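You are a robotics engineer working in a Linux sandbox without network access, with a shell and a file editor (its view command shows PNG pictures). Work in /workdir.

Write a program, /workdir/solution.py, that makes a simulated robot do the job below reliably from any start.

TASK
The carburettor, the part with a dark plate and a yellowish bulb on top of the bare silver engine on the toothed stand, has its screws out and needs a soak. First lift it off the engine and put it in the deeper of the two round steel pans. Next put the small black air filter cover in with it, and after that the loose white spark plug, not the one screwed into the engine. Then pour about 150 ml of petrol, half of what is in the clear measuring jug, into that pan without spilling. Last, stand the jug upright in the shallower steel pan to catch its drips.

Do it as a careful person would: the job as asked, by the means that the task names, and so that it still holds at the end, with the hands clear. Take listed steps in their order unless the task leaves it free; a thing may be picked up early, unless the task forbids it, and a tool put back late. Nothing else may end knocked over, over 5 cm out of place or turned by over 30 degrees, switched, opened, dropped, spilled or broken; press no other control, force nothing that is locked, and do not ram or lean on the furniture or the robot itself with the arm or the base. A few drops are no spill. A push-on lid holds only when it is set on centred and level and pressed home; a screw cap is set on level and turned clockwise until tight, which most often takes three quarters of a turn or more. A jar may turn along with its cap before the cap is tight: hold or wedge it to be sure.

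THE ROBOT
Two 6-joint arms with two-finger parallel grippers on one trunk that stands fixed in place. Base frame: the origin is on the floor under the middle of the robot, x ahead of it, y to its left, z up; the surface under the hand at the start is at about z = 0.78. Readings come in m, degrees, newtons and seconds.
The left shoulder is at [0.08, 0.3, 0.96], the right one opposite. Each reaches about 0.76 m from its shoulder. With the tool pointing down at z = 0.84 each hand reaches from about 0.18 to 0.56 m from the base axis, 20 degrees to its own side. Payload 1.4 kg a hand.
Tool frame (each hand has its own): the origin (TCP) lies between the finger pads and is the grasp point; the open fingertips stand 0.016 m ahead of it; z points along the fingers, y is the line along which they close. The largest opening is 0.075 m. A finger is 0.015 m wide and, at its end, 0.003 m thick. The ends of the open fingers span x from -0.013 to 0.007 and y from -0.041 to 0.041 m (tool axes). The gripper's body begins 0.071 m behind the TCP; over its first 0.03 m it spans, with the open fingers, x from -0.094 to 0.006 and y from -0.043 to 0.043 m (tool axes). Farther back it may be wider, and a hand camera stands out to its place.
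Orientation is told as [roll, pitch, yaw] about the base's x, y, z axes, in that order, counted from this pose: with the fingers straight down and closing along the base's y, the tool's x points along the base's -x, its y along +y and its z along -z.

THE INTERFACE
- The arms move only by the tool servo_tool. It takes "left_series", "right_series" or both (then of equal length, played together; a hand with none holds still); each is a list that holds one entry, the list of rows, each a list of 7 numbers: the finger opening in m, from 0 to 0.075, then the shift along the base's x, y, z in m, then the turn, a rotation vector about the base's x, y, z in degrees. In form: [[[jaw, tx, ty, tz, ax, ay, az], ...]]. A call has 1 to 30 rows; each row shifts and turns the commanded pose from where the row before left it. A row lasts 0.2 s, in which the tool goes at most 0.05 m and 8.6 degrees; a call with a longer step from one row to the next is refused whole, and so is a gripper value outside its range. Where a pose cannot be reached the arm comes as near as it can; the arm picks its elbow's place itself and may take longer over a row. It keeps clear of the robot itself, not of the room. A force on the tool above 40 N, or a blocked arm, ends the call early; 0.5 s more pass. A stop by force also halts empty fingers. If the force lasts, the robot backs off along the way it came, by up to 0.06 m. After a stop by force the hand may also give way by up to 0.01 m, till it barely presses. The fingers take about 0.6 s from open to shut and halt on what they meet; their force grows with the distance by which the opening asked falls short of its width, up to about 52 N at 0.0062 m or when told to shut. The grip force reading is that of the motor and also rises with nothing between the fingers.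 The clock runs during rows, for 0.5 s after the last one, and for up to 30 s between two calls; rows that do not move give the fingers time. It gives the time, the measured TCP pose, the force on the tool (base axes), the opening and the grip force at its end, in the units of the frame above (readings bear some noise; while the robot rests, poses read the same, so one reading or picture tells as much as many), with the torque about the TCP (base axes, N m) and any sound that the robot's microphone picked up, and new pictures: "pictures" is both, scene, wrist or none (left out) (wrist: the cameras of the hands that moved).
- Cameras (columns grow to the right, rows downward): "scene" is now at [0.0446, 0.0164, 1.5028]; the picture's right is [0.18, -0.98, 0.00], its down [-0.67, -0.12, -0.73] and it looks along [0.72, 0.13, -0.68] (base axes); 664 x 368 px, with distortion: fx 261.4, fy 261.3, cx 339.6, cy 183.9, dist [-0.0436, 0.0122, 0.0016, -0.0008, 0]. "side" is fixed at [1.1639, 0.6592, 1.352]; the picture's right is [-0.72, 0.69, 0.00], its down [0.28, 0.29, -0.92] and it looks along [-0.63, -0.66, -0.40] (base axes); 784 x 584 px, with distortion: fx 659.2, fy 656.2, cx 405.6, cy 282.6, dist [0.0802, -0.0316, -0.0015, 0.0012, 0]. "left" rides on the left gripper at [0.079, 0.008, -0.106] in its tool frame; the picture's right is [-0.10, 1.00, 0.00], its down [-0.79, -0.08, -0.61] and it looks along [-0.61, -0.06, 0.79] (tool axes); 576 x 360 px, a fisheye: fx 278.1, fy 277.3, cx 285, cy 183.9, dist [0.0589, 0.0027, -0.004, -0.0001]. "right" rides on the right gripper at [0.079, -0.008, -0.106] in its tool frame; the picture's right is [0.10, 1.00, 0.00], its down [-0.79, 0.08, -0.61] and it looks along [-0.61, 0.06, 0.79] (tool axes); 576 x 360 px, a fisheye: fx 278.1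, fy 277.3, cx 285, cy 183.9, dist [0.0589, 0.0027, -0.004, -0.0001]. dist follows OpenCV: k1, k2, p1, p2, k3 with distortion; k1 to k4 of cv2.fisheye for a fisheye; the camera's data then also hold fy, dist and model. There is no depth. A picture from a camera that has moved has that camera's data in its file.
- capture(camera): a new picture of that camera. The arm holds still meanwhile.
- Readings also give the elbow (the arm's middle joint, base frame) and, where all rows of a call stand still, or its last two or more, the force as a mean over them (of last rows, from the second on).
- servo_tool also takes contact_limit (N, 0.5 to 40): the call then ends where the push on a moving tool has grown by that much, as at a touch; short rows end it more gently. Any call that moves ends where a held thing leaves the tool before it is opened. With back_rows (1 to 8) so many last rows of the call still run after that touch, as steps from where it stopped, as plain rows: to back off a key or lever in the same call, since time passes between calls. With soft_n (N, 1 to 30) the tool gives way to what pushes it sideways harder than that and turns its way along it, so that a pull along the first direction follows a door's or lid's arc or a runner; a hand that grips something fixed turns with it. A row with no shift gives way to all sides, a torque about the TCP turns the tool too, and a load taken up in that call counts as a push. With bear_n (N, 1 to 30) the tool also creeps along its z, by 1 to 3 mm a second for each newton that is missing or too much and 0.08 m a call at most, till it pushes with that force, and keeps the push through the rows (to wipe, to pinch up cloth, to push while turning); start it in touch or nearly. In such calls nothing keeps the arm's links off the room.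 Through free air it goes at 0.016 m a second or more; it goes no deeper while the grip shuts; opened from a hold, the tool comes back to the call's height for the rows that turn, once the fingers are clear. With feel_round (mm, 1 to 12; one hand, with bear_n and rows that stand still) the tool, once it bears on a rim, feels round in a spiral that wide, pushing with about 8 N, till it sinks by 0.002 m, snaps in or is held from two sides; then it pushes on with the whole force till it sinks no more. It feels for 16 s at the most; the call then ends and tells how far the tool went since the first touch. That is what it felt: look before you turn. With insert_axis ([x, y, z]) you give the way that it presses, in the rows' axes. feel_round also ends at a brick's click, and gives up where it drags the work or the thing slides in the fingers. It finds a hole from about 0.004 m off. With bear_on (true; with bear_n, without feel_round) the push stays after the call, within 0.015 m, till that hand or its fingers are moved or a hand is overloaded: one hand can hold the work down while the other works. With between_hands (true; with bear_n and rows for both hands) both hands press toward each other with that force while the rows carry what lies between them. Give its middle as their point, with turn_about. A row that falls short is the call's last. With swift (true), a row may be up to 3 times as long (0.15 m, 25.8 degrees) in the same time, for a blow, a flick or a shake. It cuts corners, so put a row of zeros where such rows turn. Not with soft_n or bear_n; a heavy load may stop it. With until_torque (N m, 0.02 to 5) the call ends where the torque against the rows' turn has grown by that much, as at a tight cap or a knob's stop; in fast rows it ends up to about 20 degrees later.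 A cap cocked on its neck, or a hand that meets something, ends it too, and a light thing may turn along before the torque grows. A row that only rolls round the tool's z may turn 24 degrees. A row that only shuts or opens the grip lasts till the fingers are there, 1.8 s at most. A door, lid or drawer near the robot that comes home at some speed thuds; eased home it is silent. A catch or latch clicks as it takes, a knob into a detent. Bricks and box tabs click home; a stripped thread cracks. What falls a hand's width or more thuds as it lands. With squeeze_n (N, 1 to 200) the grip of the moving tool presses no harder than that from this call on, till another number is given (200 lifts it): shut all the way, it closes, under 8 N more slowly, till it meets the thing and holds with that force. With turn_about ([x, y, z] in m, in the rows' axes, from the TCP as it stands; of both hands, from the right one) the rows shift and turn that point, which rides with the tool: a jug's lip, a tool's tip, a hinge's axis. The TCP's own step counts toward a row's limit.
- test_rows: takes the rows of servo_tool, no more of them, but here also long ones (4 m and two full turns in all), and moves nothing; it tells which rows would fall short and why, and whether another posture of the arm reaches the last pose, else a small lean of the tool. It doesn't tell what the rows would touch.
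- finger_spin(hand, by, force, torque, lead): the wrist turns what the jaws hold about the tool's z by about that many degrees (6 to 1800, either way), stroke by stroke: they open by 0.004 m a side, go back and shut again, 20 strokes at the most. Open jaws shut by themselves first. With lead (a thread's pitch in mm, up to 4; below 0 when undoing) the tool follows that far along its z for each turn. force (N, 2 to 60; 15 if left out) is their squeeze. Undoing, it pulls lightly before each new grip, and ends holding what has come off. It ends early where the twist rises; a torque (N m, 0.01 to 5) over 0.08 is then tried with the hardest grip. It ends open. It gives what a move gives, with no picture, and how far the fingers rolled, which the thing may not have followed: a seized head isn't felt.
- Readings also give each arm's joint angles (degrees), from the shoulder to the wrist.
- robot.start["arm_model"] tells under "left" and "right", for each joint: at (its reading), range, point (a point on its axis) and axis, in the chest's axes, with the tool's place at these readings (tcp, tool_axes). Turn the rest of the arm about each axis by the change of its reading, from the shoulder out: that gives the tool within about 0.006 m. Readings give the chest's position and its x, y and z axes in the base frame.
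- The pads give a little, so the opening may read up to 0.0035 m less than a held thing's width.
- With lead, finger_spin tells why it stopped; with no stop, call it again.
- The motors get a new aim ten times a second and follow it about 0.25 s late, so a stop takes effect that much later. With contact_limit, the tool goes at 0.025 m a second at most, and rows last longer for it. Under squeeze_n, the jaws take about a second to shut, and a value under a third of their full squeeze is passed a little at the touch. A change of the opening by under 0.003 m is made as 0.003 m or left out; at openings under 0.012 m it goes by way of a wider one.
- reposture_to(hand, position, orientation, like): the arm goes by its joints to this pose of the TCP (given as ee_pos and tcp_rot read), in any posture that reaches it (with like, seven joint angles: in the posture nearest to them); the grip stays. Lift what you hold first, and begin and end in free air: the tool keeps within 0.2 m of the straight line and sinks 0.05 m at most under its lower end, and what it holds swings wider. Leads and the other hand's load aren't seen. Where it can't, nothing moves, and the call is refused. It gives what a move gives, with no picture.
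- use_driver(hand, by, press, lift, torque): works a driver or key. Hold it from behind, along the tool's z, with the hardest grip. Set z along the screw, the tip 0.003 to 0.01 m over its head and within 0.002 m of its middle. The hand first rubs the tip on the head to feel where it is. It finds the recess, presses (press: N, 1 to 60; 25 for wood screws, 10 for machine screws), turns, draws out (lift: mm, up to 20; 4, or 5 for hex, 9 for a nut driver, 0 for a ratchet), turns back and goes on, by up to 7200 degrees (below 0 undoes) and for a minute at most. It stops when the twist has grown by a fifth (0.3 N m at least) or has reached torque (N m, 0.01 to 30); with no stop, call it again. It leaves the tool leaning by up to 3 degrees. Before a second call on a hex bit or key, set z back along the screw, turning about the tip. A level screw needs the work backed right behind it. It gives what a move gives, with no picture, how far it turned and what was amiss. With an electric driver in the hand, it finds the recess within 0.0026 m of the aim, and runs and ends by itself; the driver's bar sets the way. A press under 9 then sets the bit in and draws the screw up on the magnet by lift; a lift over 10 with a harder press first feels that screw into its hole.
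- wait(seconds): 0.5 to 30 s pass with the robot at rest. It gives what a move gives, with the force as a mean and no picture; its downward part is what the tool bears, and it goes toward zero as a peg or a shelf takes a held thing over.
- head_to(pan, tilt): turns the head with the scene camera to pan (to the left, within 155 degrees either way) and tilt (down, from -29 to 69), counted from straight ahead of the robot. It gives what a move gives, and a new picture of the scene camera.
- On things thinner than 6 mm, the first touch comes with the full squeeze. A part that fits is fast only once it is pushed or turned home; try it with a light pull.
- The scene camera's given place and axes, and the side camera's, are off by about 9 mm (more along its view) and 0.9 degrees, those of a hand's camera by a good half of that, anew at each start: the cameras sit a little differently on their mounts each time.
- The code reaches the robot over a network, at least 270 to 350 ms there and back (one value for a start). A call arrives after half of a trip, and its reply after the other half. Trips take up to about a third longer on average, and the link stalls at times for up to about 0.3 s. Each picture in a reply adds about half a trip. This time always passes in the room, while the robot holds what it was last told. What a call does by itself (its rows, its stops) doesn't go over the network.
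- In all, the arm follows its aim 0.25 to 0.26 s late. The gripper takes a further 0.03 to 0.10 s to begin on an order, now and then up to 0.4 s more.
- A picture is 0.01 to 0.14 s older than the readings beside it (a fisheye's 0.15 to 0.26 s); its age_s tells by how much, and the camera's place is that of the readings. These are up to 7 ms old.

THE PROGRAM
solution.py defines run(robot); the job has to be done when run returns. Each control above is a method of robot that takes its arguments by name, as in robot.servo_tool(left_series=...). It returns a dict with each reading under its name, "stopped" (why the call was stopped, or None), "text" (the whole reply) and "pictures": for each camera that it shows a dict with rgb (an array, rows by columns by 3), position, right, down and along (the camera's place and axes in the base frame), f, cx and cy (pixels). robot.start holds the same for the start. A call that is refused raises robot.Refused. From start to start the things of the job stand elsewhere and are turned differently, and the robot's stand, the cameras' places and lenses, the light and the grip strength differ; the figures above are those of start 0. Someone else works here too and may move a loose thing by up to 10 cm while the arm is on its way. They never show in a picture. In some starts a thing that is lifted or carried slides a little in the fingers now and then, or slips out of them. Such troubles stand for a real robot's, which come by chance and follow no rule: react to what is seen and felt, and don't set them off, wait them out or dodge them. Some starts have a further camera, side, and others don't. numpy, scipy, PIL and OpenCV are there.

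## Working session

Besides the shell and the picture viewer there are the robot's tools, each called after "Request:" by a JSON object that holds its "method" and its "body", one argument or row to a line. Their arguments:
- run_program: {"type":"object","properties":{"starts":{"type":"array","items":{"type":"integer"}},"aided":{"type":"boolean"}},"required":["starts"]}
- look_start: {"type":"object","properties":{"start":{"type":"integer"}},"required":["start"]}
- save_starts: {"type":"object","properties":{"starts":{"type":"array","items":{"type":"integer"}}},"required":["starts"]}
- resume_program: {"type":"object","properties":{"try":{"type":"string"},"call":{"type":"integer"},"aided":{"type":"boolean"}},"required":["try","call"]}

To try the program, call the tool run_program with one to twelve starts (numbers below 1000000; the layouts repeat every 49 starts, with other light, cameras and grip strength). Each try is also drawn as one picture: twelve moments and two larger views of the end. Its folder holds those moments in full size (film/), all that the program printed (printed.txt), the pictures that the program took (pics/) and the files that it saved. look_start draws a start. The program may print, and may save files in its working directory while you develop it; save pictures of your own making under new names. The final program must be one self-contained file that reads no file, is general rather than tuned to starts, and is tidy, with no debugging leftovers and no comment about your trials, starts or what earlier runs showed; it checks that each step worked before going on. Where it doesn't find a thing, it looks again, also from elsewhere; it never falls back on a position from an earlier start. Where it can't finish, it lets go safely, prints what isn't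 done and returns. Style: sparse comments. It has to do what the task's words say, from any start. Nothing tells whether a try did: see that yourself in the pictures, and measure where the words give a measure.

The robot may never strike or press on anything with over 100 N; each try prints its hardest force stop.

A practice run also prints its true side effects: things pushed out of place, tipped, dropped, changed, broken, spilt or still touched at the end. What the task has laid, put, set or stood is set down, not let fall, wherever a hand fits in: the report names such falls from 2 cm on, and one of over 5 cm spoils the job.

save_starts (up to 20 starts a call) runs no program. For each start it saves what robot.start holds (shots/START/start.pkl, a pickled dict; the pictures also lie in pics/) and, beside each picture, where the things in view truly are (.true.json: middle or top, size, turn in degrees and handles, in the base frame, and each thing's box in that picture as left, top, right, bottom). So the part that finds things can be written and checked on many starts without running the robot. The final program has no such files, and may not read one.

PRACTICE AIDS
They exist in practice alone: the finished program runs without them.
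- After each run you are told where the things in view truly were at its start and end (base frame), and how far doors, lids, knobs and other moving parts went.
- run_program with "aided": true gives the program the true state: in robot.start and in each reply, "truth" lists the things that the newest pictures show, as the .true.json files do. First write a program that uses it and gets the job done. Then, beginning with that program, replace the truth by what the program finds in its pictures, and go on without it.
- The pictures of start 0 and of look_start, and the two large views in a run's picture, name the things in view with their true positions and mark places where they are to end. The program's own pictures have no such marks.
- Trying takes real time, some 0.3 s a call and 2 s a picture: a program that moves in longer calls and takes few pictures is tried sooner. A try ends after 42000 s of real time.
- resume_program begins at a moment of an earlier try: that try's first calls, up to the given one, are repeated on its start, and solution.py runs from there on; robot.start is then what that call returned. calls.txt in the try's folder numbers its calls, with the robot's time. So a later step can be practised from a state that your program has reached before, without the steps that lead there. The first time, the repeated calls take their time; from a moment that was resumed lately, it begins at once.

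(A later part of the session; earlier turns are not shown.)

```bash
cd /workdir && cat src/f_things.py src/g_scene.py
```

```text
from e_fit import *
PLAIN, DARK = {EDGE: 1}, {EDGE: 0.7, LIGHT: -0.7}
PLATE = np.array([(-0.0387, -0.033), (-0.036, -0.039), (-0.030, -0.0415), (0.014, -0.0415), (0.020, -0.039),
                  (0.0225, -0.033), (0.0225, 0.0315), (0.020, 0.0385), (0.014, 0.0415), (0.002, 0.0415),
                  (-0.008, 0.0375), (-0.033, 0.0143), (-0.0387, 0.0043)])
FLANGE = np.array([(0.0165, -0.0424), (0.0205, -0.0374), (0.028, 0), (0.0312, 0.0407), (-0.0312, 0.0407),
                   (-0.028, 0), (-0.0205, -0.0374), (-0.0165, -0.0424)])


def oblong(x0, y0, x1, y1, z):
    return loop([(x0, y0), (x1, y0), (x1, y1), (x0, y1)], z)


CARB = Shape([(("prism", PLATE, (0.0286, 0.037)), {EDGE: 1, LIGHT: -0.3}),
              (("box", (-0.0135, -0.0066, 0), (0.032, 0.032, 0.029)), {LIGHT: -0.4}),
              (("rod", (0.0315, 0.015, 0.0165), (0.0365, 0.015, 0.0165), 0.0084), {WARM: 2.5}),
              (("rod", (-0.012, -0.048, 0.024), (-0.012, -0.048, 0.0277), 0.0061), {WARM: 2.5}),
              (("box", (0.005, 0.03, 0.006), (0.036, 0.048, 0.024)), {})],
             [(loop(PLATE, 0.037), {EDGE: 0.5}), (ring(0.0052, 0.0364, (0.0053, 0.0153)), {LIGHT: -1.5}),
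              (oblong(-0.0155, -0.0365, -0.004, -0.0295, 0.0364), {LIGHT: 1}),
              (oblong(0.003, -0.0325, 0.0135, -0.0265, 0.0364), {LIGHT: 1})])
BULB = Shape([(("rod", (0, 0, 0), (0, 0, 0.001), 0.0084), {WARM: 1, LIGHT: 0.5})])
BULB_AT, KNOB_AT, SEAT = np.array([0.035, 0.015, 0.0165]), np.array([-0.012, -0.048, 0.026]), 0.251
CARB_TINTS = [(BULB_AT, 0.0084, (0.115, 0.37)), (KNOB_AT, 0.0065, (0.345, 0.57))]
ON_ENGINE = pose(p=(-0.010, -0.003, SEAT))
ENGINE = Shape([(("rod", heading(a) * 0.07 + UP * 0.12, heading(a) * 0.102 + UP * 0.005, 0.0055), DARK)
                for a in (11, 101, 191, 281)]
               + [(("drum", 0.094, (0.127, 0.133)), {}),
                  (("box", (-0.071, -0.091, 0.14), (0.048, 0.069, 0.243)), {}),
                  (("box", (-0.055, -0.063, 0.14), (0.04, -0.025, 0.266)), {}),
                  (("rod", (0.006, 0.057, 0.19), (0.006, 0.097, 0.19), 0.012), {}),
                  (("rod", (-0.031, 0.067, 0.238), (-0.108, 0.028, 0.228), 0.008), {}),
                  (("rod", (-0.108, 0.028, 0.228), (-0.154, -0.028, 0.164), 0.008), {})],
               [(ring(0.0885, 0.1335), {EDGE: 1, LIGHT: 1})])
COVER = Shape([(("prism", FLANGE, (0, 0.0136)), DARK),
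               (("box", (-0.017, -0.027, 0.0106), (0.017, 0.0372, 0.0266)), DARK)],
              [(ring(0.005, 0.0285, (0, -0.0185)), {EDGE: 1.2, LIGHT: -1.2})])
PLUG = Shape([(("drum", 0.0018, (-0.024, -0.013)), {EDGE: 0.5}),
              (("drum", 0.0054, (-0.015, 0.004)), {EDGE: 0.7, LIGHT: 0.8}),
              (("drum", 0.0096, (0.0025, 0.014)), {EDGE: 0.6}),
              (("drum", 0.0068, (0.012, 0.0222)), {EDGE: 0.5, LIGHT: -0.7})])
TIN = Shape([(("wall", (0.0735, 0.003), (0.080, 0.054), 0.003), {}), (("drum", 0.072, (0, 0.004)), {})],
            [(ring(0.0828, 0.0572), PLAIN), (ring(0.0772, 0.0565), {EDGE: 0.5, LIGHT: -0.5}),
             (ring(0.0703, 0.0045), {EDGE: 0.3, LIGHT: 0.7})])
DISH = Shape([(("wall", (0.0655, 0.012), (0.0715, 0.039), 0.002), {EDGE: 0.5}), (("drum", 0.06, (0, 0.013)), {})],
             [(ring(0.0724, 0.0408), {EDGE: 1, LIGHT: -0.3}), (ring(0.0635, 0.0135), {EDGE: 0.4})])
SCALE_ML = np.arange(9) * 125.0
SCALE_Z = np.array([0.0018, 0.0195, 0.0362, 0.0522, 0.0674, 0.082, 0.096, 0.1093, 0.1222])
SPOUT = np.array([-0.0695, 0, 0.145])
AROUND = np.arange(0, 361, 6)


def jug_wall(degrees, z):
    a, z = np.broadcast_arrays(np.radians(degrees), z)
    r = 0.0481 + 0.079 * z
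    return np.stack([r * np.cos(a), r * np.sin(a), z], -1)


def jug_shape():
    rim = jug_wall(AROUND, 0.145) * (0.99, 0.99, 1) - np.outer(np.exp(-((AROUND - 180) / 17) ** 2), (0.01, 0, 0))
    lines = [(rim, PLAIN), (ring(0.0492, 0.005), {EDGE: 0.8})]
    for k, z in enumerate(SCALE_Z[1:]):
        lines.append((jug_wall((-112, -107, -96 if k % 2 else -103), z), {RED: 1.3}))
        lines += [(jug_wall((-93, -85, -67 if k == 7 else -76), z + dz), {RED: 1.3}) for dz in (-0.002, 0.002) if k % 2]
    hook = [(0.0932, 0, 0.0355), (0.0964, 0, 0.12), (0.088, 0, 0.1315), (0.06, 0, 0.135)]
    return Shape([(("wall", (0.0475, 0.001), (0.0588, 0.1445), 0.001), {EDGE: 0.8})]
                 + [(("rod", a, b, np.array([0.005, 0.0095, 0.005])), {EDGE: 1.2}) for a, b in zip(hook, hook[1:])],
                 lines, clear=True)


JUG = jug_shape()


def petrol_surfaces(up, volumes):
    """Where the surface meets the jug's wall at each volume (ml), with up given in the jug's axes."""
    r, a, ml = np.meshgrid(np.sqrt((np.arange(12) + 0.5) / 12), AROUND[1:], np.arange(2.5, 1240, 5))
    drops = jug_wall(a, np.interp(ml, np.r_[SCALE_ML, 1240], np.r_[SCALE_Z, 0.144]))
    drops[..., :2] *= r[..., None]
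    low, high = (jug_wall(AROUND, z) * (0.972, 0.972, 1) for z in (SCALE_Z[0], 0.144))
    for level in np.quantile(drops @ up, np.divide(volumes, 1240)):
        share = (level - low @ up) / ((high - low) @ up)
        yield Shape([(JUG.solids[0], {})], [((low + (high - low) * share[:, None])[share > 0], PLAIN)], clear=True)


def resting_poses(shape, centre):
    """The ways in which a shape with this centre of mass can lie, the most upright first."""
    planes = ConvexHull(shape.hull).equations
    heights = -planes @ np.r_[centre, 1]
    feet = centre + planes[:, :3] * heights[:, None]
    stable = (feet @ planes[:, :3].T + planes[:, 3]).max(1) < 0.003
    rests = []
    for k in np.argsort(heights):
        up = -planes[k, :3]
        if stable[k] and all(up @ T[2, :3] < 0.94 for T in rests):
            R = np.eye(3) if up[2] > 0.999 else facing(up).T
            rests.append(pose(R, np.r_[-(R @ shape.middle)[:2], -planes[k, 3]]))
    return sorted(rests, key=lambda T: -T[2, 2])


Kind = namedtuple("Kind", "label shape sure yaws rests pinches opening", defaults=([np.eye(4)], (), JAW))
Pinch = namedtuple("Pinch", "cost point axis width")
X, Y, Z = np.eye(3)
KINDS = {
    "carb": Kind("carburettor", CARB, 0.27, range(0, 360, 12), resting_poses(CARB, (0.003, 0.005, 0.022)),
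                 [Pinch(0, (-0.008, -0.0255, 0.0365), X, 0.059), Pinch(6, (-0.005, 0.013, 0.016), Y, 0.038),
                  Pinch(6, (0.006, 0.012, 0.0185), Z, 0.035), Pinch(12, (-0.01, -0.024, 0.033), Z, 0.008)]),
    "cover": Kind("air filter cover", COVER, 0.36, range(0, 360, 12), resting_poses(COVER, (0, 0.003, 0.011)),
                  [Pinch(0, (0, 0.005, 0.008), X, 0.06), Pinch(3, (0, -0.012, 0.008), X, 0.057),
                   Pinch(15, (0, 0.005, 0.026), X, 0.034), Pinch(6, (0, 0.003, 0.0133), Z, 0.026)]),
    "plug": Kind("spark plug", PLUG, 0.29, range(0, 360, 15), [pose(rot(Y * np.pi / 2), UP * 0.0096)],
                 [Pinch(0, (0, 0, 0.007), heading(a), 0.019) for a in (90, 60, 120)], 0.04),
    "tin": Kind("deep pan", TIN, 0.28, [0]),
    "dish": Kind("shallow pan", DISH, 0.24, [0]),
    "jug": Kind("measuring jug", JUG, 0.22, range(0, 360, 6))}
from f_things import *
PARTS = ("carb", "cover", "plug")
TILES = np.stack(np.meshgrid(np.arange(0.3, 0.9, 0.16), np.arange(-0.56, 0.6, 0.16), BENCH), -1).reshape(-1, 3)
AHEAD = (0, 52)
LIKELY = 0.7


def best_of(found):
    return max(found, key=lambda f: f[0], default=(0.0, None))


def lying(kind, ground, rests, every=1):
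    return [pose(rot_z(yaw), ground) @ rest for rest in rests for yaw in kind.yaws[::every]]


def scan(shape, view, poses, step):
    """The best match on each tile of the bench."""
    return [found for tile in TILES
            for found in search(shape, [view], [shifted(T, tile) for T in poses], square(0.08, step), step)]


def tinted_poses(tints, possible):
    """Sets of poses that put a thing's two tinted spots where the pictures show such spots."""
    around = Rotation.random(4000, random_state=0).apply(UP)
    found = []
    for (a, first), (b, second) in itertools.permutations(tints, 2):
        for score, place in first.places(possible):
            others = place + around * np.linalg.norm(b - a)
            votes = second.votes(others).sum(0) * possible(others)
            ways = [(score + votes[k], pose(facing(around[k]), place)) for k in np.argsort(-votes)[:60]]
            found += [(total, [A @ pose(rot_z(spin)) @ inv(pose(facing(b - a), a)) for spin in range(0, 360, 12)])
                      for total, A in distinct(ways, 4, angle=12)]
    return [poses for _, poses in sorted(found, key=lambda f: -f[0])[:6]]


def in_hand(shape, shots, H, roll=3):
    """A held thing's pose in the tool's axes. It is taken to have slid only where that fits clearly better."""
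    views, pads = [shot.from_tool() for shot in shots], np.zeros(3)
    score, kept = fit(shape, views, H, (0.003, 0.002, 0.003), (3, 3, roll), pads)
    tries = search(shape, views, [pose(rot(Y * a)) @ H for a in np.radians(np.arange(-28, 29, 7))],
                   square(0.024, 0.002)[:, [0, 2, 1]], 0.003, keep=3)
    better, slid = best_of(fit(shape, views, T, (0.005, 0.002, 0.005), (3, 8, roll), pads) for _, T in tries)
    return slid if better > score + 0.08 else kept


def petrol_in(shot, H):
    """How well the surface shows in the held jug, and the volume (ml) under it."""
    patch, up = Patch(shot.from_tool(), apply(H, JUG.middle), JUG.radius + 0.015), shot.tool[2, :3]
    volumes = np.arange(40, 460, 8)
    volume = volumes[np.argmax([patch.scorer(surface, H, 0.003)[0](H[None])[0]
                                for surface in petrol_surfaces(up @ H[:3, :3], volumes)])]

    def state(x):
        """Rows hold the jug's turn and shift, the error of the vertical and the change of the volume."""
        poses = moved(H, np.zeros(3), x)
        return poses, np.einsum("ni,nij->nj", up + np.cross(x[:, 6:9], up), poses[:, :3, :3])

    def rater(near, slack, jug_weight=1.5):
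        (P,), (was,) = state(near[None])
        jug, surface = (patch.scorer(shape, P, slack)[0] for shape in (JUG, *petrol_surfaces(was, [volume + near[9]])))

        def rate(x):
            poses, ups = state(x)
            shear = np.tile(np.eye(4), (len(x), 1, 1))
            shear[:, 2, :2] = was[:2] / was[2] - ups[:, :2] / ups[:, 2:]
            shear[:, 2, 3] = (x[:, 9] - near[9]) * SCALE_Z[4] / SCALE_ML[4]
            return jug_weight * jug(poses) + surface(poses @ shear)

        return rate

    best = climb(rater, np.r_[np.radians([2] * 3), [0.002] * 3, np.radians([1] * 3), 25], rounds=8)[1]
    return rater(best, 0.001, 0)(best[None])[0], volume + best[9]


class Scene(World):
    """Finds the things in pictures and keeps track of where they are."""

    def __init__(self, rig):
        super().__init__()
        self.rig = rig
        self.before, self.lost = {}, set()

    def where(self, name):
        return self.things[name][0]

    def middle(self, name):
        return apply(self.where(name), KINDS[name].shape.middle)

    def in_tin(self, name):
        offset = self.middle(name) - self.where("tin")[:3, 3]
        return np.hypot(*offset[:2]) < 0.072 and offset[2] < 0.085

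    def note(self, name, T):
        if name == "tin" and name in self.things:
            for part in [part for part in PARTS if part in self.things and self.in_tin(part)]:
                self.note(part, shifted(self.where(part), T[:3, 3] - self.where(name)[:3, 3]))
        if name == "carb" and name not in self.before:
            stand = pose(rot_z(bearing(T[:3, 0])), np.r_[T[:2, 3], BENCH + SEAT]) @ inv(ON_ENGINE)
            self.things["engine"] = (stand, ENGINE.solids)
        self.things[name] = (T, KINDS[name].shape.solids)
        self.lost.discard(name)

    def hiding(self, name):
        return lambda points: self.distance(points, (name, "bench", "trunk", "jug")) + 0.002

    def look(self, pan=None, tilt=None):
        """A picture from the head, with the arms masked."""
        rig = self.rig
        reply = rig.call("capture", camera="scene") if pan is None else rig.call("head_to", pan=pan, tilt=tilt)
        view = rig.cal.place(View(reply["pictures"]["scene"]))
        for arm in rig.arms:
            centres, radii = arm_balls(arm, arm.q[None])
            view.hide(centres[0, radii > 0], radii[radii > 0])
        return view

    def find_edge(self, view):
        xs = np.arange(0.19, 0.45, 0.004)
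        grid = np.stack(np.meshgrid(xs, np.linspace(-0.5, 0.5, 60), BENCH), -1)[:, :, 0]
        grey = np.log(sample(view.rgb, view.project(grid)).mean(2) + 12)
        self.edge = xs[1 + np.median(grey[:, 2:] - grey[:, :-2], 0).argmax()]

    def on_engine(self, view):
        """Likely poses of the carburettor: a yellow bulb within reach, with the plate and the stand that go with it."""
        bulbs = [f for f in scan(BULB, view, [pose(p=UP * (SEAT + BULB_AT[2]))], 0.003)
                 if min(np.hypot(*(f[1][:2, 3] - arm.foot[:2])) for arm in self.rig.arms) < 0.62]
        for bulb, B in distinct(bulbs, 4):
            turned = [B @ pose(rot_z(yaw)) @ pose(p=-BULB_AT) for yaw in range(0, 360, 8)]
            for plate, T in search(CARB, [view], turned, square(0.004, 0.002), 0.003, keep=3):
                stands = [T @ pose(rot_z(yaw)) @ inv(ON_ENGINE) for yaw in (-6, 0, 6)]
                yield bulb / 2 + plate + best_of(search(ENGINE, [view], stands, square(0.008, 0.002), 0.004))[0], T

    def changes(self, name, view):
        """The head's picture, masked to what looks different since a thing was picked up."""
        before = self.before[name]
        px = before.project(view.eye + view.rays(np.dstack(np.meshgrid(np.arange(view.w), np.arange(view.h)))))
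        now, then = (blurred(np.log(rgb + np.float32(14)), 0.8) for rgb in (view.rgb, sample(before.rgb, px)))
        now -= np.median(now - then, (0, 1))
        near = np.ones((3, 3), np.uint8)
        change = np.maximum(now - cv2.dilate(then, near), cv2.erode(then, near) - now).max(2)
        change *= before.inside(px) * view.clear() * sample(before.clear(), px)
        fresh = copy.copy(view)
        fresh.mask = cv2.dilate(cv2.medianBlur(np.uint8(change > 0.1), 3), near, iterations=3)
        return fresh

    def grounds_in(self, name, view):
        """Places at which a thing would lie in the part of a picture that counts."""
        points = square(0.68, 0.034) + (0, 0, BENCH + (0.32 if name == "carb" else 0.08))
        points = points[points[:, 0] > self.edge - 0.02]
        for _ in range(20):
            points[:, 2] -= np.maximum(self.distance(points, (name, "trunk", "jug")), 0)
        points = thinned(np.vstack([points, points * (1, 1, 0) + UP * BENCH]), 0.01)
        px = view.project(points + UP * 0.01)
        share = view.inside(px) * sample(blurred(np.float32(view.clear()), 5), px)
        return [T[:3, 3] for _, T in distinct([(s, pose(p=p)) for s, p in zip(share, points) if s > 0.1], 24, 0.04)]

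    def guesses(self, name, view):
        """Poses at which the head's picture may show a thing, the likeliest first."""
        kind = KINDS[name]
        if name in self.before:
            fresh = self.changes(name, view)
            found = [f for ground in self.grounds_in(name, fresh) for f in
                     search(kind.shape, [fresh], lying(kind, ground, kind.rests, 2), square(0.032, 0.004), 0.004)]
            found.append((0.12, self.where(name)))
        elif name == "carb":
            found = self.on_engine(view)
        else:
            poses = lying(kind, np.zeros(3), kind.rests[:1], max(1, len(kind.yaws) // 15))
            found = [(score + 0.2 * in_sight(self.hiding(name), apply(T, [kind.shape.middle]), view.eye, 0.5)[0], T)
                     for score, T in scan(kind.shape, view, poses, 0.004)]
        found = [(score - self.doubt(name, T), T) for score, T in found if T[0, 3] < 0.92 and abs(T[1, 3]) < 0.68]
        return [T for _, T in distinct(found, 3, 0.07, 360)]

    def doubt(self, name, T):
        """What speaks against a place: it is far from where the thing was, or another thing is there."""
        far = {other: np.linalg.norm(self.middle(other) - apply(T, KINDS[name].shape.middle))
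               for other in KINDS if other in self.things}
        return min(0.1, 0.5 * far.pop(name, 0)) + 0.1 * any(d < 0.02 for d in far.values())

    @staticmethod
    def ground(name, T):
        shape = KINDS[name].shape
        centre = apply(T, shape.middle) if name in PARTS else T[:3, 3]
        return np.r_[centre[:2], max(apply(T, shape.hull)[:, 2].min(), BENCH)]

    def identify(self, name, shots, head, guess):
        """The score and pose of the best match near a guess. What has been handled may lie any way up, or lean."""
        kind, ground, handled = KINDS[name], self.ground(name, guess), name in self.before
        views, raised = shots if len(shots) > 1 else shots + [head], ground[2] > BENCH + 0.003
        refit = functools.partial(fit, kind.shape, views, blocked=self.hiding(name), floor=BENCH - 0.001)
        height = functools.partial(self.distance, skip=(name, "trunk"))
        shifts = np.vstack([square(0.03, 0.003) + UP * z for z in ((-0.016, -0.008, 0, 0.008, 0.016)
                                                                    if raised and handled else (0,))])
        tries = search(kind.shape, views, lying(kind, ground, kind.rests if handled else kind.rests[:1]),
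                       shifts, 0.004, keep=6 if handled else 3)
        found = [refit(T, (0.005, 0.005, 0.004 if raised else 0.0005), (0.5, 0.5, 8)) for _, T in tries]
        tints = [(at, Tint(shots + [head], *spot)) for at, *spot in CARB_TINTS if name == "carb"]
        if handled:
            tries += distinct([f for poses in tinted_poses(tints, lambda p: (p[:, 2] > BENCH) & (height(p) < 0.09))
                               for f in search(kind.shape, views, poses, np.zeros((1, 3)), 0.004, 2)], 4, 0.01, 20)
            found += [(score - 0.02, U) for score, U in (refit(T, 0.006, 12) for _, T in tries)]

        def credit(T):
            colour = sum(0.1 * tint.votes(apply(T, [at])).sum() - 0.09 for at, tint in tints)
            return min(colour, 0.1) - 8 * max(0, height(apply(T, kind.shape.skin(0.007))).min() - 0.006)

        return best_of((score + credit(T), T) for score, T in found)

    def track(self, name, shot, head):
        """Updates a thing's pose from a hand's and the head's picture. Tells whether it has been moved."""
        kind, T, hiding = KINDS[name], self.where(name), self.hiding(name)
        views, spread = [shot, head], ((0.004, 0.004, 0.001), (0.3, 0.3, 3))
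        here = fit(kind.shape, views, T, *spread, blocked=hiding)[0]
        tries = [f for tile in square(0.076, 0.076)
                 for f in search(kind.shape, views, [shifted(T, tile)], square(0.04, 0.004), 0.004)]
        there, other = best_of(fit(kind.shape, views, U, *spread, blocked=hiding) for _, U in distinct(tries, 2))
        if there > max(1.6 * here, LIKELY * kind.sure) and gap(T, other)[0] > 0.012:
            self.note(name, other)
            return True
        if here < 0.4 * kind.sure:
            self.lost.add(name)
            raise Trouble(f"the {kind.label} is not where it was")
        score, T = fit(kind.shape, [shot], T, *spread, blocked=hiding)
        if score > LIKELY * kind.sure and name != "plug" and not self.rig.right.holds("jug"):
            self.note(name, T)
        return False
```

```bash
cd /workdir && cat src/c_arm.py src/d_plan.py; cat tools/build.py; cat tools/tr.py; ls runs
```

```text
from b_calib import *


class Trouble(Exception):
    """A step that went wrong."""


# pose: of the thing in the tool's axes; origin: the tool's pose when it was taken
Load = namedtuple("Load", "name points pose origin")


class Rig:
    """The robot, its newest readings and its calibration."""

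    def __init__(self, robot):
        self.robot = robot
        self.now = start = robot.start
        chest = pose(np.array(start["chest axes"]).T, start["chest position"])
        chains = {s: Kinematics(start["arm_model"][s], chest) for s in SIDES}
        self.cal = Calibration(chains, None)
        self.arms = self.left, self.right = Arm(self, "left"), Arm(self, "right")

    def call(self, name, **args):
        try:
            reply = getattr(self.robot, name)(**args)
        except self.robot.Refused as refusal:
            raise Trouble(str(refusal)) from refusal
        if "left_ee_pos" in reply:
            self.now = reply
        return reply


class Arm:
    """Moves one hand to true poses. Rows shift the command, so the sag already taken up stays taken up."""

    def __init__(self, rig, side):
        self.rig, self.side, self.cal = rig, side, rig.cal
        self.chain = rig.cal.chains[side]
        self.jaw = min(self.width, JAW)
        self.load = None
        self.own = np.zeros(6)

    def reading(self, name):
        return self.rig.now[f"{self.side}_{name}"]

    @property
    def q(self):
        return np.radians(self.reading("joint angles"))[Kinematics.JOINTS]

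    @property
    def width(self):
        return self.reading("width")

    @property
    def empty(self):
        return self.width < 0.0015

    @property
    def held(self):
        return apply(self.load.pose, self.load.points) if self.load else None

    @property
    def read(self):
        return pose(Rotation.from_euler("xyz", self.reading("tcp_rot"), degrees=True).as_matrix() @ DOWN_POSE,
                    self.reading("ee_pos"))

    @property
    def tool(self):
        return self.cal.tool_at(self.side, self.q, self.read) @ twist(self.own)

    @property
    def foot(self):
        return self.chain.points[0]

    def holds(self, name):
        return bool(self.load) and self.load.name == name

    def rows(self, start, stops, step, turn):
        rows = []
        for stop in stops:
            far, angle = gap(start, stop)
            n = max(1, math.ceil(max(far / step, angle / turn)))
            move = np.r_[stop[:3, 3] - start[:3, 3], np.degrees(rotvec(stop[:3, :3] @ start[:3, :3].T))] / n
            rows += [[self.jaw] + move.tolist()] * n
            start = stop
        return rows

    def send(self, rows, **options):
        """Plays rows. Tells whether all of them were within reach."""
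        for i in range(0, len(rows), 30):
            reply = self.rig.call("servo_tool", **{f"{self.side}_series": [rows[i:i + 30]]}, **options)
            if reply["stopped"]:
                raise Trouble(reply["stopped"])
            if self.load and self.empty:
                raise Trouble("it slipped out of the fingers")
            if any("out of reach" in key for key in reply):
                return False
        return True

    def play(self, path, step=0.035, turn=6.0):
        """Follows a list of joint readings."""
        return self.send(self.rows(self.read, self.chain.forward(path), step, turn))

    def follow(self, poses, step=0.012, turn=4.0):
        """Follows a list of true poses."""
        path = self.cal.joints_for(self.side, poses @ inv(twist(self.own)))
        if np.isnan(path).any():
            raise Trouble("out of reach")
        return self.play(path, step, turn)

    def slide(self, T, step=0.012):
        return self.follow(line(self.tool, T), step)

    def settle(self, T, budget=0.025):
        """Works off what sag and friction leave. The budget (m) keeps a blocked arm from being wound up."""
        for _ in range(4):
            here, read = self.tool, self.read
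            far, angle = gap(here, T)
            if far < 0.0015 and angle < 0.6 or budget < 0.001:
                break
            gain = min(0.9, budget / (far + 1e-6))
            budget -= gain * far
            self.send(self.rows(read, [blend(here, T, gain) @ inv(here) @ read], 0.01, 3.0))

    def grip(self, opening):
        self.jaw = float(np.clip(opening, 0.0, JAW))
        self.load = None
        self.send([[self.jaw] + [0.0] * 6] * 2)

    def shoot(self):
        picture = self.rig.call("capture", camera=self.side)["pictures"][self.side]
        shot = self.cal.place(Shot(picture, self.side, self.q, self.read, self.width))
        if self.load:
            shot.hidden = [self.held]
        return shot

    def sight(self):
        """A picture, from which the hand also learns how far it is off in this posture."""
        shot = self.shoot()
        self.cal.link(shot, 0.002, 0.016)
        if self.cal.refine(shot, give=4.0) >= 30:
            self.own = shot.own
        shot.own = self.own
        return self.cal.place(shot)
from c_arm import *


def hand_balls(opening):
    """The gripper and its camera as balls (x, y, z, radius) in tool axes."""
    balls = []
    for s in (-1, 1):
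        balls += [(x, s * (opening / 2 + r), z, r) for x, z, r in (
            (0.005, 0.014, 0.002), (-0.001, 0.014, 0.002), (0.004, 0.003, 0.003), (-0.009, 0.002, 0.003),
            (0.002, -0.009, 0.005), (-0.018, -0.012, 0.005), (0.0, -0.023, 0.008), (-0.030, -0.028, 0.007),
            (-0.003, -0.041, 0.012), (-0.025, -0.046, 0.011), (-0.050, -0.048, 0.009), (-0.005, -0.060, 0.015),
            (-0.035, -0.062, 0.014), (-0.062, -0.063, 0.013), (-0.085, -0.064, 0.012))]
    balls += [(x, y, -0.084, 0.018) for x in (-0.010, -0.044, -0.078) for y in (-0.028, 0.0, 0.028)]
    balls += [(-0.044, 0, z, 0.035) for z in (-0.115, -0.145, -0.175)]
    balls += [(x, 0, -0.114, 0.011) for x in (0.0, 0.02, 0.04, 0.06)] + [(0.085, 0, -0.114, 0.022)]
    return np.array(balls)


def arm_balls(arm, q, opening=None):
    """Centres and radii of the balls of the hand, a held thing and the arm, for an array of joint readings."""
    T, points, links = arm.cal.true_frames(arm.side, q)
    balls = hand_balls(arm.jaw if opening is None else opening)
    if arm.load:
        balls = np.vstack([balls, np.c_[arm.held, np.zeros(len(arm.load.points))]])
    centres = balls[:, :3] @ np.swapaxes(T[:, :3, :3], 1, 2) + T[:, None, :3, 3]
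    outward = links[3] @ (arm.chain.axes[4] * np.sign(arm.chain.axes[4] @ arm.chain.out))
    elbow, bend, wrist = points[2:5]
    rest = [wrist + 0.06 * outward, bend + 0.02 * outward] + [bend + s * (elbow - bend) for s in np.linspace(0, 1, 6)]
    radii = np.r_[balls[:, 3], 0.043, 0.043, 0.047, 0.04, 0.04, 0.04, 0.045, 0.055]
    return np.concatenate([centres, np.stack(rest, 1)], 1), radii


def box_distance(p, low, high):
    d = np.maximum(np.asarray(low) - p, p - np.asarray(high))
    return np.linalg.norm(np.maximum(d, 0), axis=-1) + np.minimum(d.max(-1), 0)


def solid_distance(solid, p):
    """Signed distance from points to a box or a rod, or to a prism, a drum or a flared wall along z."""
    kind, a, b = solid[:3]
    if kind == "box":
        return box_distance(p, a, b)
    if kind == "prism":
        run = np.roll(a, -1, 0) - a
        out = np.c_[run[:, 1], -run[:, 0]] / np.linalg.norm(run, axis=1)[:, None]
        side = (p[..., :2] @ out.T - (a * out).sum(1)).max(-1)
        return box_distance(np.stack([side, p[..., 2]], -1), (-1, b[0]), (0, b[1]))
    if kind != "rod":
        p = np.stack([np.hypot(p[..., 0], p[..., 1]), p[..., 2]], -1)
    if kind == "drum":
        return box_distance(p, (-a, b[0]), (a, b[1]))
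    p, run = p - a, np.subtract(b, a)
    p = p - np.clip(p @ run / (run @ run), 0, 1)[..., None] * run + 1e-9
    far = np.linalg.norm(p, axis=-1)
    return far - (far / np.linalg.norm(p / solid[3], axis=-1) if np.ndim(solid[3]) else solid[3])


class World:
    """What the arms must keep clear of: each entry is a pose and solids in that pose's axes."""

    def __init__(self):
        self.edge = 0.15
        self.things = {
            "bench": (np.eye(4), [("box", (0.15, -2, 0), (3, 2, BENCH))]),
            "trunk": (np.eye(4), [("box", (-0.2, -0.42, 0.7), (0.152, 0.42, 0.91)), ("drum", 0.04, (0.8, 1.6))]
                      + [("rod", np.array([0.08, y, 0.9]), (0.08, y, 0.98), 0.033) for y in (-0.3, 0.3)])}

    def distance(self, points, skip=()):
        best = np.full(points.shape[:-1], 1.0)
        for name, (T, solids) in self.things.items():
            if name not in skip:
                local = apply(inv(T), points)
                for solid in solids:
                    best = np.minimum(best, solid_distance(solid, local))
        return best

    def relief(self, centre, half, cell):
        """Heights of the things' tops on a square grid."""
        u = np.arange(-half, half + cell / 2, cell)
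        points = np.dstack(np.meshgrid(u, u, indexing="ij") + (np.full((len(u),) * 2, 0.12),)) + centre
        for _ in range(40):
            points[..., 2] -= np.maximum(self.distance(points), 0)
        return points[..., 2]

    def lowered(self, T, points, spare=0.0, skip=()):
        """The pose to which a thing with these points sinks before it meets something."""
        for _ in range(12):
            T = shifted(T, UP * (spare - self.distance(apply(T, points), skip).min()))
        return T

    def clearance(self, arm, q, opening=None, skip=()):
        """Least gap for each row of joint readings; -1 where they are out of range."""
        q = np.atleast_2d(q)
        ok = arm.chain.room(q) > 0
        gaps = np.full(len(q), -1.0)
        if ok.any():
            centres, radii = arm_balls(arm, q[ok], opening)
            gaps[ok] = (self.distance(centres, skip) - radii).min(1)
        return gaps

    def stopovers(self, arm, ends, count, rng):
        """Random postures on the way between two others."""
        swings = [bearing(T[:3, 3] - arm.foot) for T in arm.chain.forward(ends)]
        share = rng.uniform(-0.15, 1.15, count)
        swing = swings[0] + share * (swings[1] - swings[0]) + rng.normal(0, 6, count)
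        far, high = rng.uniform(0.16, 0.55, count), BENCH + 0.06 + 0.38 * rng.random(count) ** 1.7
        q = arm.chain.solve(np.array([pose(tool_axes(s, lean), arm.foot * (1, 1, 0) + heading(s) * r + UP * z)
                                      for s, r, z, lean in zip(swing, far, high, rng.uniform(-10, 55, count))]))
        share = np.clip(share + rng.normal(0, 0.4, count), 0, 1)[:, None]
        q[:, 4:] = (ends[0] + share * (ends[1] - ends[0]))[:, 4:]
        near = ends[rng.integers(2, size=count // 8)] + rng.normal(0, 0.13, (count // 8, 6))
        return np.vstack([q, near])

    def route(self, arm, goal, margin=0.03):
        """Joint readings that lead the arm round the things to the goal, or None. A load is kept low."""
        ends = np.array([np.clip(arm.q, arm.chain.low + 0.01, arm.chain.high - 0.01), goal])
        weights = np.array([0.4, 0.4, 0.35, 0.22, 0.18, 0.08])
        end_gaps = np.minimum(self.clearance(arm, ends), margin) - 0.002

        def leg(a, b):
            n = max(1, math.ceil(np.linalg.norm((b - a) * weights) / 0.015))
            return a + (b - a) * np.arange(1, n + 1)[:, None] / n

        def free(qs):
            near = np.linalg.norm((qs[:, None] - ends) * weights, axis=-1)
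            return self.clearance(arm, qs) >= np.minimum((end_gaps + 0.15 * near).min(1), margin)

        if arm.chain.room(ends[1]) <= 0:
            return None
        if free(leg(*ends)).all():
            return leg(*ends)
        rng = np.random.default_rng(0)
        for count in (1500, 3000):
            nodes = self.stopovers(arm, ends, count, rng)
            nodes = np.vstack([ends, nodes[free(nodes) & (arm.chain.room(nodes) > 4)]])
            span = np.linalg.norm((nodes[:, None] - nodes) * weights, axis=-1)
            x, _, z = arm.chain.forward(nodes)[:, :3, 3].T
            toll = 1 + bool(arm.load) * (150 * (z - BENCH) ** 2 + 200 * np.maximum(self.edge + 0.03 - x, 0))
            close = span <= np.sort(span, 1)[:, min(20, len(nodes) - 1), None]
            cost = (close | close.T) * (span + 0.01) * (toll + toll[:, None])
            known = set()
            for _ in range(300):
                before = csgraph.dijkstra(cost, indices=0, return_predecessors=True)[1]
                if before[1] < 0:
                    break
                stops = [1]
                while stops[0]:
                    stops.insert(0, before[stops[0]])
                for a, b in set(zip(stops, stops[1:])) - known:
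                    if free(leg(nodes[a], nodes[b])).all():
                        known.add((a, b))
                    else:
                        cost[a, b] = cost[b, a] = 0
                if known.issuperset(zip(stops, stops[1:])):
                    path = []
                    while len(stops) > 1:
                        k = max(k for k in range(1, len(stops)) if (k <= 2 or not arm.load)
                                and free(leg(*nodes[stops][[0, k]])).all())
                        path += list(leg(*nodes[stops][[0, k]])) + [nodes[stops[k]]]
                        stops = stops[k:]
                    return np.array(path[:-1])
        return None

    def choose(self, arm, options, opening=None, touch=(), room=4, least=0.002):
        """Of (cost, poses, result), the cheapest that the arm can do. It may come right up to what it may touch."""
        best = (np.inf, None)
        if options:
            q = arm.cal.joints_for(arm.side, [poses for _, poses, _ in options])
            rooms = arm.chain.room(q).min(1)
            costs = np.array([cost for cost, _, _ in options]) + 0.5 * np.maximum(0, 20 - rooms)
            others = set(self.things) - set(touch)
            for k in np.argsort(costs):
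                if costs[k] > best[0]:
                    break
                if rooms[k] > room and self.clearance(arm, q[k], opening, others).min() > -0.001:
                    free = self.clearance(arm, q[k], opening, touch).min()
                    cost = costs[k] + 400 * max(0, least + 0.018 - free)
                    if free > least and cost < best[0]:
                        best = (cost, options[k][2])
        return best[1]


def aimed(point, far, azimuth, lean, roll=0.0):
    """The tool's pose from which its camera sees the point just past the fingertips."""
    R = tool_axes(azimuth, lean, roll)
    return pose(R, point - R @ (np.array([0.08, 0, -0.106]) + far * np.array([-0.39, 0, 0.92])))


def back(T, far):
    return T @ pose(p=(0, 0, -far))
import sys,re,glob
def body(f):
    return ''.join(l for l in open(f) if not re.match(r'from [a-z]_\w+ import \*',l)).strip('\n')
parts=[body(f) for f in sorted(glob.glob('/workdir/src/[a-z]_*.py'))]
if len(sys.argv)>1:
    parts.append(body('/workdir/exp/wrap.py'))
    parts+=[body(f'/workdir/exp/{n}.py') for n in sys.argv[1:] if n!='log']
open('/workdir/solution.py','w').write('\n\n\n'.join(parts)+'\n')
import sys; sys.path[:0]=['/workdir/tools','/workdir/src']
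import pickle,numpy as np
np.set_printoptions(suppress=True,linewidth=200)
run,h=sys.argv[1:3]; log=pickle.load(open(f'/workdir/runs/{run}/log.pkl','rb')); cmd=np.array(log[0][2][h+'_ee_pos'])
for i,(n,k,o) in enumerate(log):
    r=np.array((k.get(h+'_series') or [[[0]*7]])[0]); cmd=cmd+r[:,1:4].sum(0)
    if int(sys.argv[3])<=i<=int(sys.argv[4]) and h+'_ee_pos' in o:
        print(i,n[:5],len(r),(r[:,1:4].sum(0)*1e3).round(1),r[:,4:].sum(0).round(1),o[h+'_ee_pos'],'lag',((cmd-o[h+'_ee_pos'])*1e3).round(),o[h+'_tcp_rot'],o[h+'_contact_force'],o[h+'_width'],(o['stopped'] or '')[:30])
003_start0
004_start0
004_start27
005_start0
006_start1
006_start30
006_start9
007_start30
008_start30
009_start9
010_start1
010_start2
010_start3
011_start2
012_start2
013_start3
013_start4
013_start5
013_start6
013_start7
013_start8
014_start2
015_start2
016_start0
016_start10
016_start11
016_start12
016_start13
016_start14
016_start15
016_start16
016_start18
016_start30
016_start6
016_start8
017_start2
017_start5
017_start9
018_start18
018_start19
018_start20
018_start21
018_start24
018_start26
018_start28
018_start29
```

```bash
cd /workdir && python tools/tr.py 018_start18 left 120 166; grep -n "cover" runs/018_start18/diag.txt | cut -c1-220 | head -30; cat exp/diag.py; cat exp/dry.py exp/drop.py exp/wrap.py
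```

```text
121 servo 15 [-39.8 -63.5  31.8] [ 1.5  0.6 18.3] [0.2925, 0.2643, 0.9492] lag [-0.  0.  3.] [1.7, -33.5, 22.4] [0.1, 2.1, -3.3] 0.0712 
123 servo 2 [0. 0. 0.] [0. 0. 0.] [0.2925, 0.2633, 0.9498] lag [-0.  1.  3.] [1.9, -33.7, 22.2] [-0.4, 0.7, -1.5] 0.075 
124 servo 30 [142.4  75.9 -62.2] [-10.7   2.7   9.9] [0.4323, 0.3378, 0.8913] lag [ 2.  2. -1.] [-7.3, -24.2, 36.9] [-7.3, -2.2, -0.7] 0.075 
125 servo 1 [ 5.3 -7.8 -0.7] [-2.6 -0.4 -1.8] [0.4386, 0.3293, 0.8909] lag [ 1.  3. -1.] [-10.0, -23.0, 35.8] [0.0, 0.5, 0.9] 0.075 
126 servo 1 [ 1.6  2.1 -4. ] [-0.1  0.2 -0.3] [0.44, 0.3316, 0.888] lag [ 2.  3. -2.] [-9.9, -23.1, 35.5] [-2.8, -0.7, 0.8] 0.075 
129 servo 5 [ 22.5   3.9 -42.7] [-0.1  0.4  0.7] [0.4614, 0.3364, 0.8449] lag [ 3.  2. -2.] [-9.8, -22.6, 35.9] [-2.8, -1.1, 1.1] 0.075 
130 servo 1 [ 1.  -0.9  0.4] [ 0.1 -0.1  0.3] [0.4623, 0.3354, 0.8445] lag [ 3.  2. -1.] [-9.7, -22.5, 35.8] [-5.1, -1.3, 0.7] 0.075 
133 servo 4 [  8.5   1.4 -15.7] [ 0.3 -0.2  0.2] [0.4711, 0.3375, 0.8296] lag [ 2.  1. -2.] [-9.5, -22.9, 36.1] [-4.0, 0.0, 0.4] 0.075 
134 servo 6 [ 12.1   1.9 -25.8] [-0.1 -0.  -0.2] [0.4832, 0.339, 0.8041] lag [ 2.  2. -2.] [-9.6, -22.9, 36.2] [-3.9, -0.5, 2.2] 0.075 
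135 servo 2 [0. 0. 0.] [0. 0. 0.] [0.5009, 0.3451, 0.8198] lag [-15.  -4. -18.] [-11.5, -26.5, 37.6] [-0.2, -0.1, -0.1] 0.0 stopped in row 1 (left hand): 
136 wait 1 [0. 0. 0.] [0 0 0] [0.5009, 0.3451, 0.8198] lag [-15.  -4. -18.] [-11.5, -26.5, 37.6] [-0.5, 0.4, -0.9] 0.0 
137 servo 2 [0. 0. 0.] [0. 0. 0.] [0.5006, 0.345, 0.8197] lag [-15.  -4. -18.] [-11.4, -26.5, 37.6] [-0.6, 0.7, -0.2] 0.016 
138 servo 12 [-23.2  -5.2  55.1] [0.  0.1 0. ] [0.4782, 0.3409, 0.8707] lag [-16.  -5. -14.] [-11.1, -26.1, 37.4] [2.8, 1.0, -0.4] 0.016 
139 servo 30 [-279.4  172.3  153.5] [-5.7 18.7 25.2] [0.1981, 0.5105, 1.0231] lag [-15.  -3. -12.] [-0.4, -8.0, 58.8] [2.5, 1.2, -0.7] 0.016 
140 servo 1 [-10.2  -1.9   5. ] [-0.5  0.4  0.8] [0.1878, 0.5094, 1.0284] lag [-15.  -3. -13.] [-0.2, -7.4, 59.4] [2.7, 1.4, -1.0] 0.016 
141 head_ 1 [0. 0. 0.] [0 0 0] [0.1873, 0.5095, 1.0286] lag [-15.  -4. -13.] [-0.2, -7.4, 59.5] [1.9, -0.6, -1.7] 0.016 
142 servo 28 [ 267.7 -145.6 -124.4] [  1.  -12.3 -89.9] [0.4517, 0.3662, 0.9102] lag [-11.  -6. -19.] [-1.7, -19.3, -29.6] [-4.3, -0.8, 0.0] 0.016 
144 servo 30 [-101.8  -44.7   12.2] [ -6.1 -16.3  33.2] [0.3534, 0.3202, 0.9202] lag [-15.  -5. -17.] [-0.2, -33.7, 3.4] [2.7, 0.8, 1.8] 0.016 
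146 servo 14 [-17.4 -53.8  61.8] [-0.2  7.9 18.3] [0.3351, 0.2663, 0.9803] lag [-14.  -4. -15.] [1.4, -26.2, 21.0] [-2.0, 1.2, -1.8] 0.016 
148 servo 2 [0. 0. 0.] [0. 0. 0.] [0.3353, 0.2655, 0.9814] lag [-14.  -4. -16.] [1.4, -26.3, 21.1] [-2.6, 2.2, -2.6] 0.0747 
149 servo 30 [  74.9   66.8 -135.8] [ -2.2 -21.   -2.7] [0.4116, 0.3314, 0.8491] lag [-16.  -3. -20.] [-14.6, -43.6, 27.5] [-2.2, -0.9, 2.1] 0.0747 
150 servo 4 [23.7 -5.4  7.5] [ 1.9 -8.2 -7.7] [0.4351, 0.3267, 0.8559] lag [-15.  -4. -19.] [-16.5, -51.9, 21.3] [-2.2, -1.4, 2.7] 0.0747 
151 servo 1 [-1.2  0.2 -2.8] [ 0.   0.3 -0.6] [0.4345, 0.3266, 0.8533] lag [-16.  -3. -19.] [-16.4, -51.5, 20.4] [-0.4, -0.7, 2.8] 0.0747 
154 servo 4 [ 38.6   1.9 -26.7] [ 0.3 -0.   0.1] [0.4677, 0.3295, 0.8235] lag [-11.  -4. -16.] [-16.1, -50.9, 20.0] [-3.7, -0.1, 0.6] 0.0747 
155 servo 1 [ 4.9 -0.9  2.9] [ 0.2 -0.6  0.3] [0.4739, 0.3289, 0.8273] lag [-12.  -5. -17.] [-15.7, -52.0, 20.1] [-2.7, 1.2, 2.8] 0.0747 
158 servo 4 [ 14.9  -2.6 -11.6] [-0.3  0.3  0.4] [0.4885, 0.3261, 0.8147] lag [-11.  -4. -16.] [-15.5, -51.4, 20.2] [-3.5, 0.3, 2.5] 0.0747 
159 servo 6 [ 23.4   0.5 -14.8] [-0.2 -0.3  0.1] [0.5113, 0.3278, 0.8013] lag [-11.  -6. -17.] [-15.9, -51.5, 20.6] [-3.7, 0.3, 1.7] 0.0747 
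160 servo 1 [ 0.7 -1.1 -1.1] [ 0.  -0.1  0. ] [0.5147, 0.3268, 0.8018] lag [-14.  -6. -19.] [-16.1, -52.4, 20.6] [-2.6, 0.9, 1.5] 0.0747 
161 servo 1 [-1.1 -0.1 -0.7] [-0.1  0.3  0.1] [0.5143, 0.3264, 0.8014] lag [-14.  -5. -19.] [-16.6, -52.1, 21.4] [-1.9, 0.3, 2.4] 0.0747 
162 servo 2 [0. 0. 0.] [0. 0. 0.] [0.5239, 0.3277, 0.812] lag [-24.  -7. -30.] [-17.7, -54.8, 22.4] [-2.0, 0.6, 1.8] 0.0 
163 wait 1 [0. 0. 0.] [0 0 0] [0.5239, 0.3277, 0.812] lag [-24.  -7. -30.] [-17.7, -54.8, 22.4] [-2.4, 1.0, 2.2] 0.0 
164 wait 1 [0. 0. 0.] [0 0 0] [0.5239, 0.3277, 0.812] lag [-24.  -7. -30.] [-17.7, -54.8, 22.4] [-1.8, 0.4, 2.2] 0.0 
165 servo 2 [0. 0. 0.] [0. 0. 0.] [0.523, 0.3273, 0.8109] lag [-23.  -6. -29.] [-17.6, -54.4, 22.3] [-0.9, 0.8, 2.7] 0.016 
166 servo 12 [-42.4  -0.8  42.5] [-0.   0.1 -0. ] [0.4751, 0.3241, 0.8415] lag [-17.  -4. -17.] [-16.6, -52.1, 21.6] [4.6, -0.4, -3.1] 0.016 
14:[122] identify cover 3 0.58 err -1,1,0 yaw -0 tilt 0/0 guess err 3,4,0 yaw 12 tilt 0/0 1s
15:[128] track cover False was err -1,1,0 yaw -0 tilt 0/0 now err 1,2,-1 yaw 0 tilt 0/0 2s
16:[132] track cover False was err 1,2,-1 yaw 0 tilt 0/0 now err 1,3,-2 yaw 0 tilt 0/0 2s
19:[147] identify cover 3 0.58 err 1,2,-0 yaw -0 tilt 0/0 guess err -5,6,0 yaw 2 tilt 0/0 2s
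20:[153] track cover False was err 1,2,-0 yaw -0 tilt 0/0 now err 2,3,-0 yaw -1 tilt 0/0 3s
21:[157] track cover False was err 2,3,-0 yaw -1 tilt 0/0 now err 3,1,-1 yaw -0 tilt 0/0 2s
22:[163] Trouble: the fingers missed the air filter cover
23:[175] identify cover 3 0.60 err 1,2,0 yaw -0 tilt 0/0 guess err -2,-10,0 yaw -47 tilt 180/0 11s
24:[181] track cover False was err 1,2,0 yaw -0 tilt 0/0 now err 1,2,0 yaw 0 tilt 0/0 2s
25:[185] track cover False was err 1,2,0 yaw 0 tilt 0/0 now err -0,-0,0 yaw -0 tilt 0/0 2s
26:[193] in_hand cover was err -3,6,-1 yaw 35 tilt 6/6 now err -10,10,-6 yaw 31 tilt 6/6 w 0.0348 0s
27:[202] in_hand cover was err 11,13,-7 yaw 31 tilt 0/3 now err 15,2,-14 yaw 24 tilt 21/3 w 0.0348 1s
29:[206] in_hand cover was err 16,1,-12 yaw 24 tilt 17/7 now err 17,1,-11 yaw 23 tilt 16/7 w 0.0348 1s
31:[216] release cover [ 23. -11.  57.]
32:[221] after cover 2 0.21 was err 31,10,20 yaw 46 tilt 17/39 now err 55,-3,12 yaw 49 tilt 13/39
33:[232] identify cover 3 0.35 err 9,5,-18 yaw 26 tilt 165/39 guess err -26,-20,32 yaw -133 tilt 105/39 17s
34:[242] identify cover 3 0.35 err 11,-1,-10 yaw -175 tilt 147/39 guess err 12,-4,-16 yaw -175 tilt 138/39 11s
35:[251] identify cover 3 0.21 err 155,472,5 yaw 104 tilt 82/39 guess err 178,486,2 yaw 35 tilt 105/39 10s
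36:[259] identify cover 3 0.28 err -135,472,-8 yaw 86 tilt 79/39 guess err -135,451,-16 yaw 41 tilt 138/39 11s
NAMES={'carb':'carburettor','cover':'air filter cover','plug':'new spark plug','tin':'steel wash tin','dish':'screw dish','jug':'measuring jug'}
def say(*a):
    with open('diag.txt','a') as f: print(f'[{len(LOG)-1}]',*a,file=f)
def err(n,T):
    t=TRUTH.get(NAMES[n])
    if t is None or T is None: return ''
    c=apply(T,{'carb':(0,0,0.0185),'cover':(0,0,0.0133),'plug':(0,0,0),'tin':(0,0,0.0285),'dish':(0,0,0.0205),'jug':(0.0155,0,0.072)}[n])
    d=(c-t['centre'])*1e3; y=wrap(bearing(T[:3,2 if n=='plug' else 0])-t['yaw']) if n not in('tin','dish') else 0
    return f"err {d[0]:.0f},{d[1]:.0f},{d[2]:.0f} yaw {y:.0f} tilt {math.degrees(math.acos(np.clip(T[2,2],-1,1))):.0f}/{t['tilt']:.0f}"
_vi=View.__init__
def _init(s,p):
    _vi(s,p); s.i=len(LOG)-1; s.truth=dict(TRUTH)
View.__init__=_init
def bare(v): return {k:x for k,x in v.__dict__.items() if k not in('rgb','links') and (k!='mask' or not v.fisheye)}
def spy(owner,name,after):
    get,put=(owner.__getitem__,owner.__setitem__) if isinstance(owner,dict) else (lambda n:getattr(owner,n),lambda n,f:setattr(owner,n,f))
    f=get(name)
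    def g(*a,**k):
        t=time.process_time(); pre={n:x[0] for n,x in JOB[0].scene.things.items() if x[1]}; out='raised'
        try:
            out=f(*a,**k); return out
        finally: after(out,time.process_time()-t,pre,*a,**k)
    put(name,g)
JOB=[None]; _ji=Job.__init__
def _jinit(s,r): _ji(s,r); JOB[0]=s
Job.__init__=_jinit
def _n(shape): return next(n for n,k in KINDS.items() if k.shape is shape)
def a_id(out,t,pre,sc,n,views,head,guess):
    NOTES.append(('identify',n,[bare(v) for v in views+[head]],guess,pre,list(sc.before),out)); say('identify',n,len(views),f'{out[0]:.2f}',err(n,out[1]),'guess',err(n,guess),f'{t:.0f}s')
spy(Scene,'identify',a_id)
def a_tr(out,t,pre,sc,n,shot,head):
    NOTES.append(('track',n,[bare(shot),bare(head)],None,pre,list(sc.before),(out,sc.where(n)))); say('track',n,out,'was',err(n,pre[n]),'now',err(n,sc.where(n)),f'{t:.0f}s')
spy(Scene,'track',a_tr)
def a_ih(out,t,pre,shape,shots,H,roll=3):
    n=_n(shape); NOTES.append(('in_hand',n,[bare(v) for v in shots],H,pre,[],out)); say('in_hand',n,'was',err(n,shots[-1].tool@H),'now',err(n,shots[-1].tool@out),f'w {shots[-1].opening} {t:.0f}s')
spy(globals(),'in_hand',a_ih)
def a_pe(out,t,pre,shot,H):
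    NOTES.append(('petrol','jug',[bare(shot)],H,pre,[],out)); say('petrol',f'{out[0]:.2f} {out[1]:.0f}',{k:v for k,v in TRUTH.get(NAMES['jug'],{}).items() if k not in('name','centre','size','yaw','box','handles','foot_top_z')})
spy(globals(),'petrol_in',a_pe)
_rel=Worker.release
def _release(s,arm,o):
    n=arm.load.name; _rel(s,arm,o); say('release',n,((s.scene.middle(n)-s.scene.where('dish' if n=='jug' else 'tin')[:3,3])*1e3).round())
Worker.release=_release
_fit=fit
def fit(shape,views,T,shift,turn,*a,**k):
    import sys
    out=_fit(shape,views,T,shift,turn,*a,**k); who=sys._getframe(1).f_code.co_name
    if who in('transfer','jug_in_dish'):
        n=_n(shape); NOTES.append(('after',n,[bare(v) for v in views],T,{n:x[0] for n,x in JOB[0].scene.things.items() if x[1]},[],out)); say('after',n,len(views),f'{out[0]:.2f}','was',err(n,T),'now',err(n,out[1]))
    return out
_print=print
def print(*a,**k):
    _print(*a,**k)
    if 'file' not in k: say(*a)
_tt=Job.tilt_to; _pi=petrol_in; POURED=[0]
def _tilt(s,arm,az,tilt,step=0.012,turn=3.0):
    if tilt>60: POURED[0]=150
    return _tt(s,arm,az,min(tilt,50))
Job.tilt_to=_tilt
def petrol_in(shot,H):
    s,v=_pi(shot,H); return s,v-POURED[0]
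import os,re,json
_k=re.search(r'start(\d+)',os.getcwd()); DROP=json.load(open('/workdir/drops.json')).get(_k.group(1) if _k else '',{})
print('cwd',os.getcwd(),DROP)
_send=Arm.send
def _dsend(s,rows,**o):
    n=s.load and s.load.name
    if n in DROP:
        if len(rows)>DROP[n]:
            k=DROP.pop(n); _send(s,rows[:k])
            s.rig.call('servo_tool',**{f'{s.side}_series':[[[0.075]+r[1:] for r in rows[k:k+2]]+[[0.075]+[0.0]*6]*2+[[0.0]*7]]})
            raise Trouble('DEV DROP')
        DROP[n]-=len(rows)
    return _send(s,rows,**o)
Arm.send=_dsend
import pickle, traceback, time
np.set_printoptions(precision=4,suppress=True,linewidth=170)
LOG=[]; TRUTH={}; NOTES=[]
class Spy:
    def __init__(s,r):
        s.r=r; s.start=r.start; s.Refused=r.Refused; LOG.append(('start',{},r.start)); s.upd(r.start)
    def upd(s,o):
        for t in o.get('truth') or []: TRUTH[t['name']]=t
    def __getattr__(s,n):
        f=getattr(s.r,n)
        def g(**kw):
            o=f(**kw); o['real']=time.time(); LOG.append((n,kw,o)); s.upd(o)
            if o.get('stopped'): print(f'   [{len(LOG)-1}] stopped:',o['stopped'][:200])
            return o
        return g
_run=globals().get('run')
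def run(robot):
    t=time.process_time(); t0=time.time()
    try: (globals().get('main') or _run)(Spy(robot))
    except Exception: print(traceback.format_exc())
    finally:
        P=[p for n,k,o in LOG for p in (o.get('pictures') or {}).values()]; B=[cv2.imencode('.png',np.asarray(p.pop('rgb'),np.uint8))[1] for p in P]
        for i in range(0,len(B),40): pickle.dump(B[i:i+40],open(f'img{i//40}.pkl','wb'))
        pickle.dump(LOG,open('log.pkl','wb')); pickle.dump(NOTES,open('notes.pkl','wb')); print('cpu',round(time.process_time()-t),'real',round(time.time()-t0))
```

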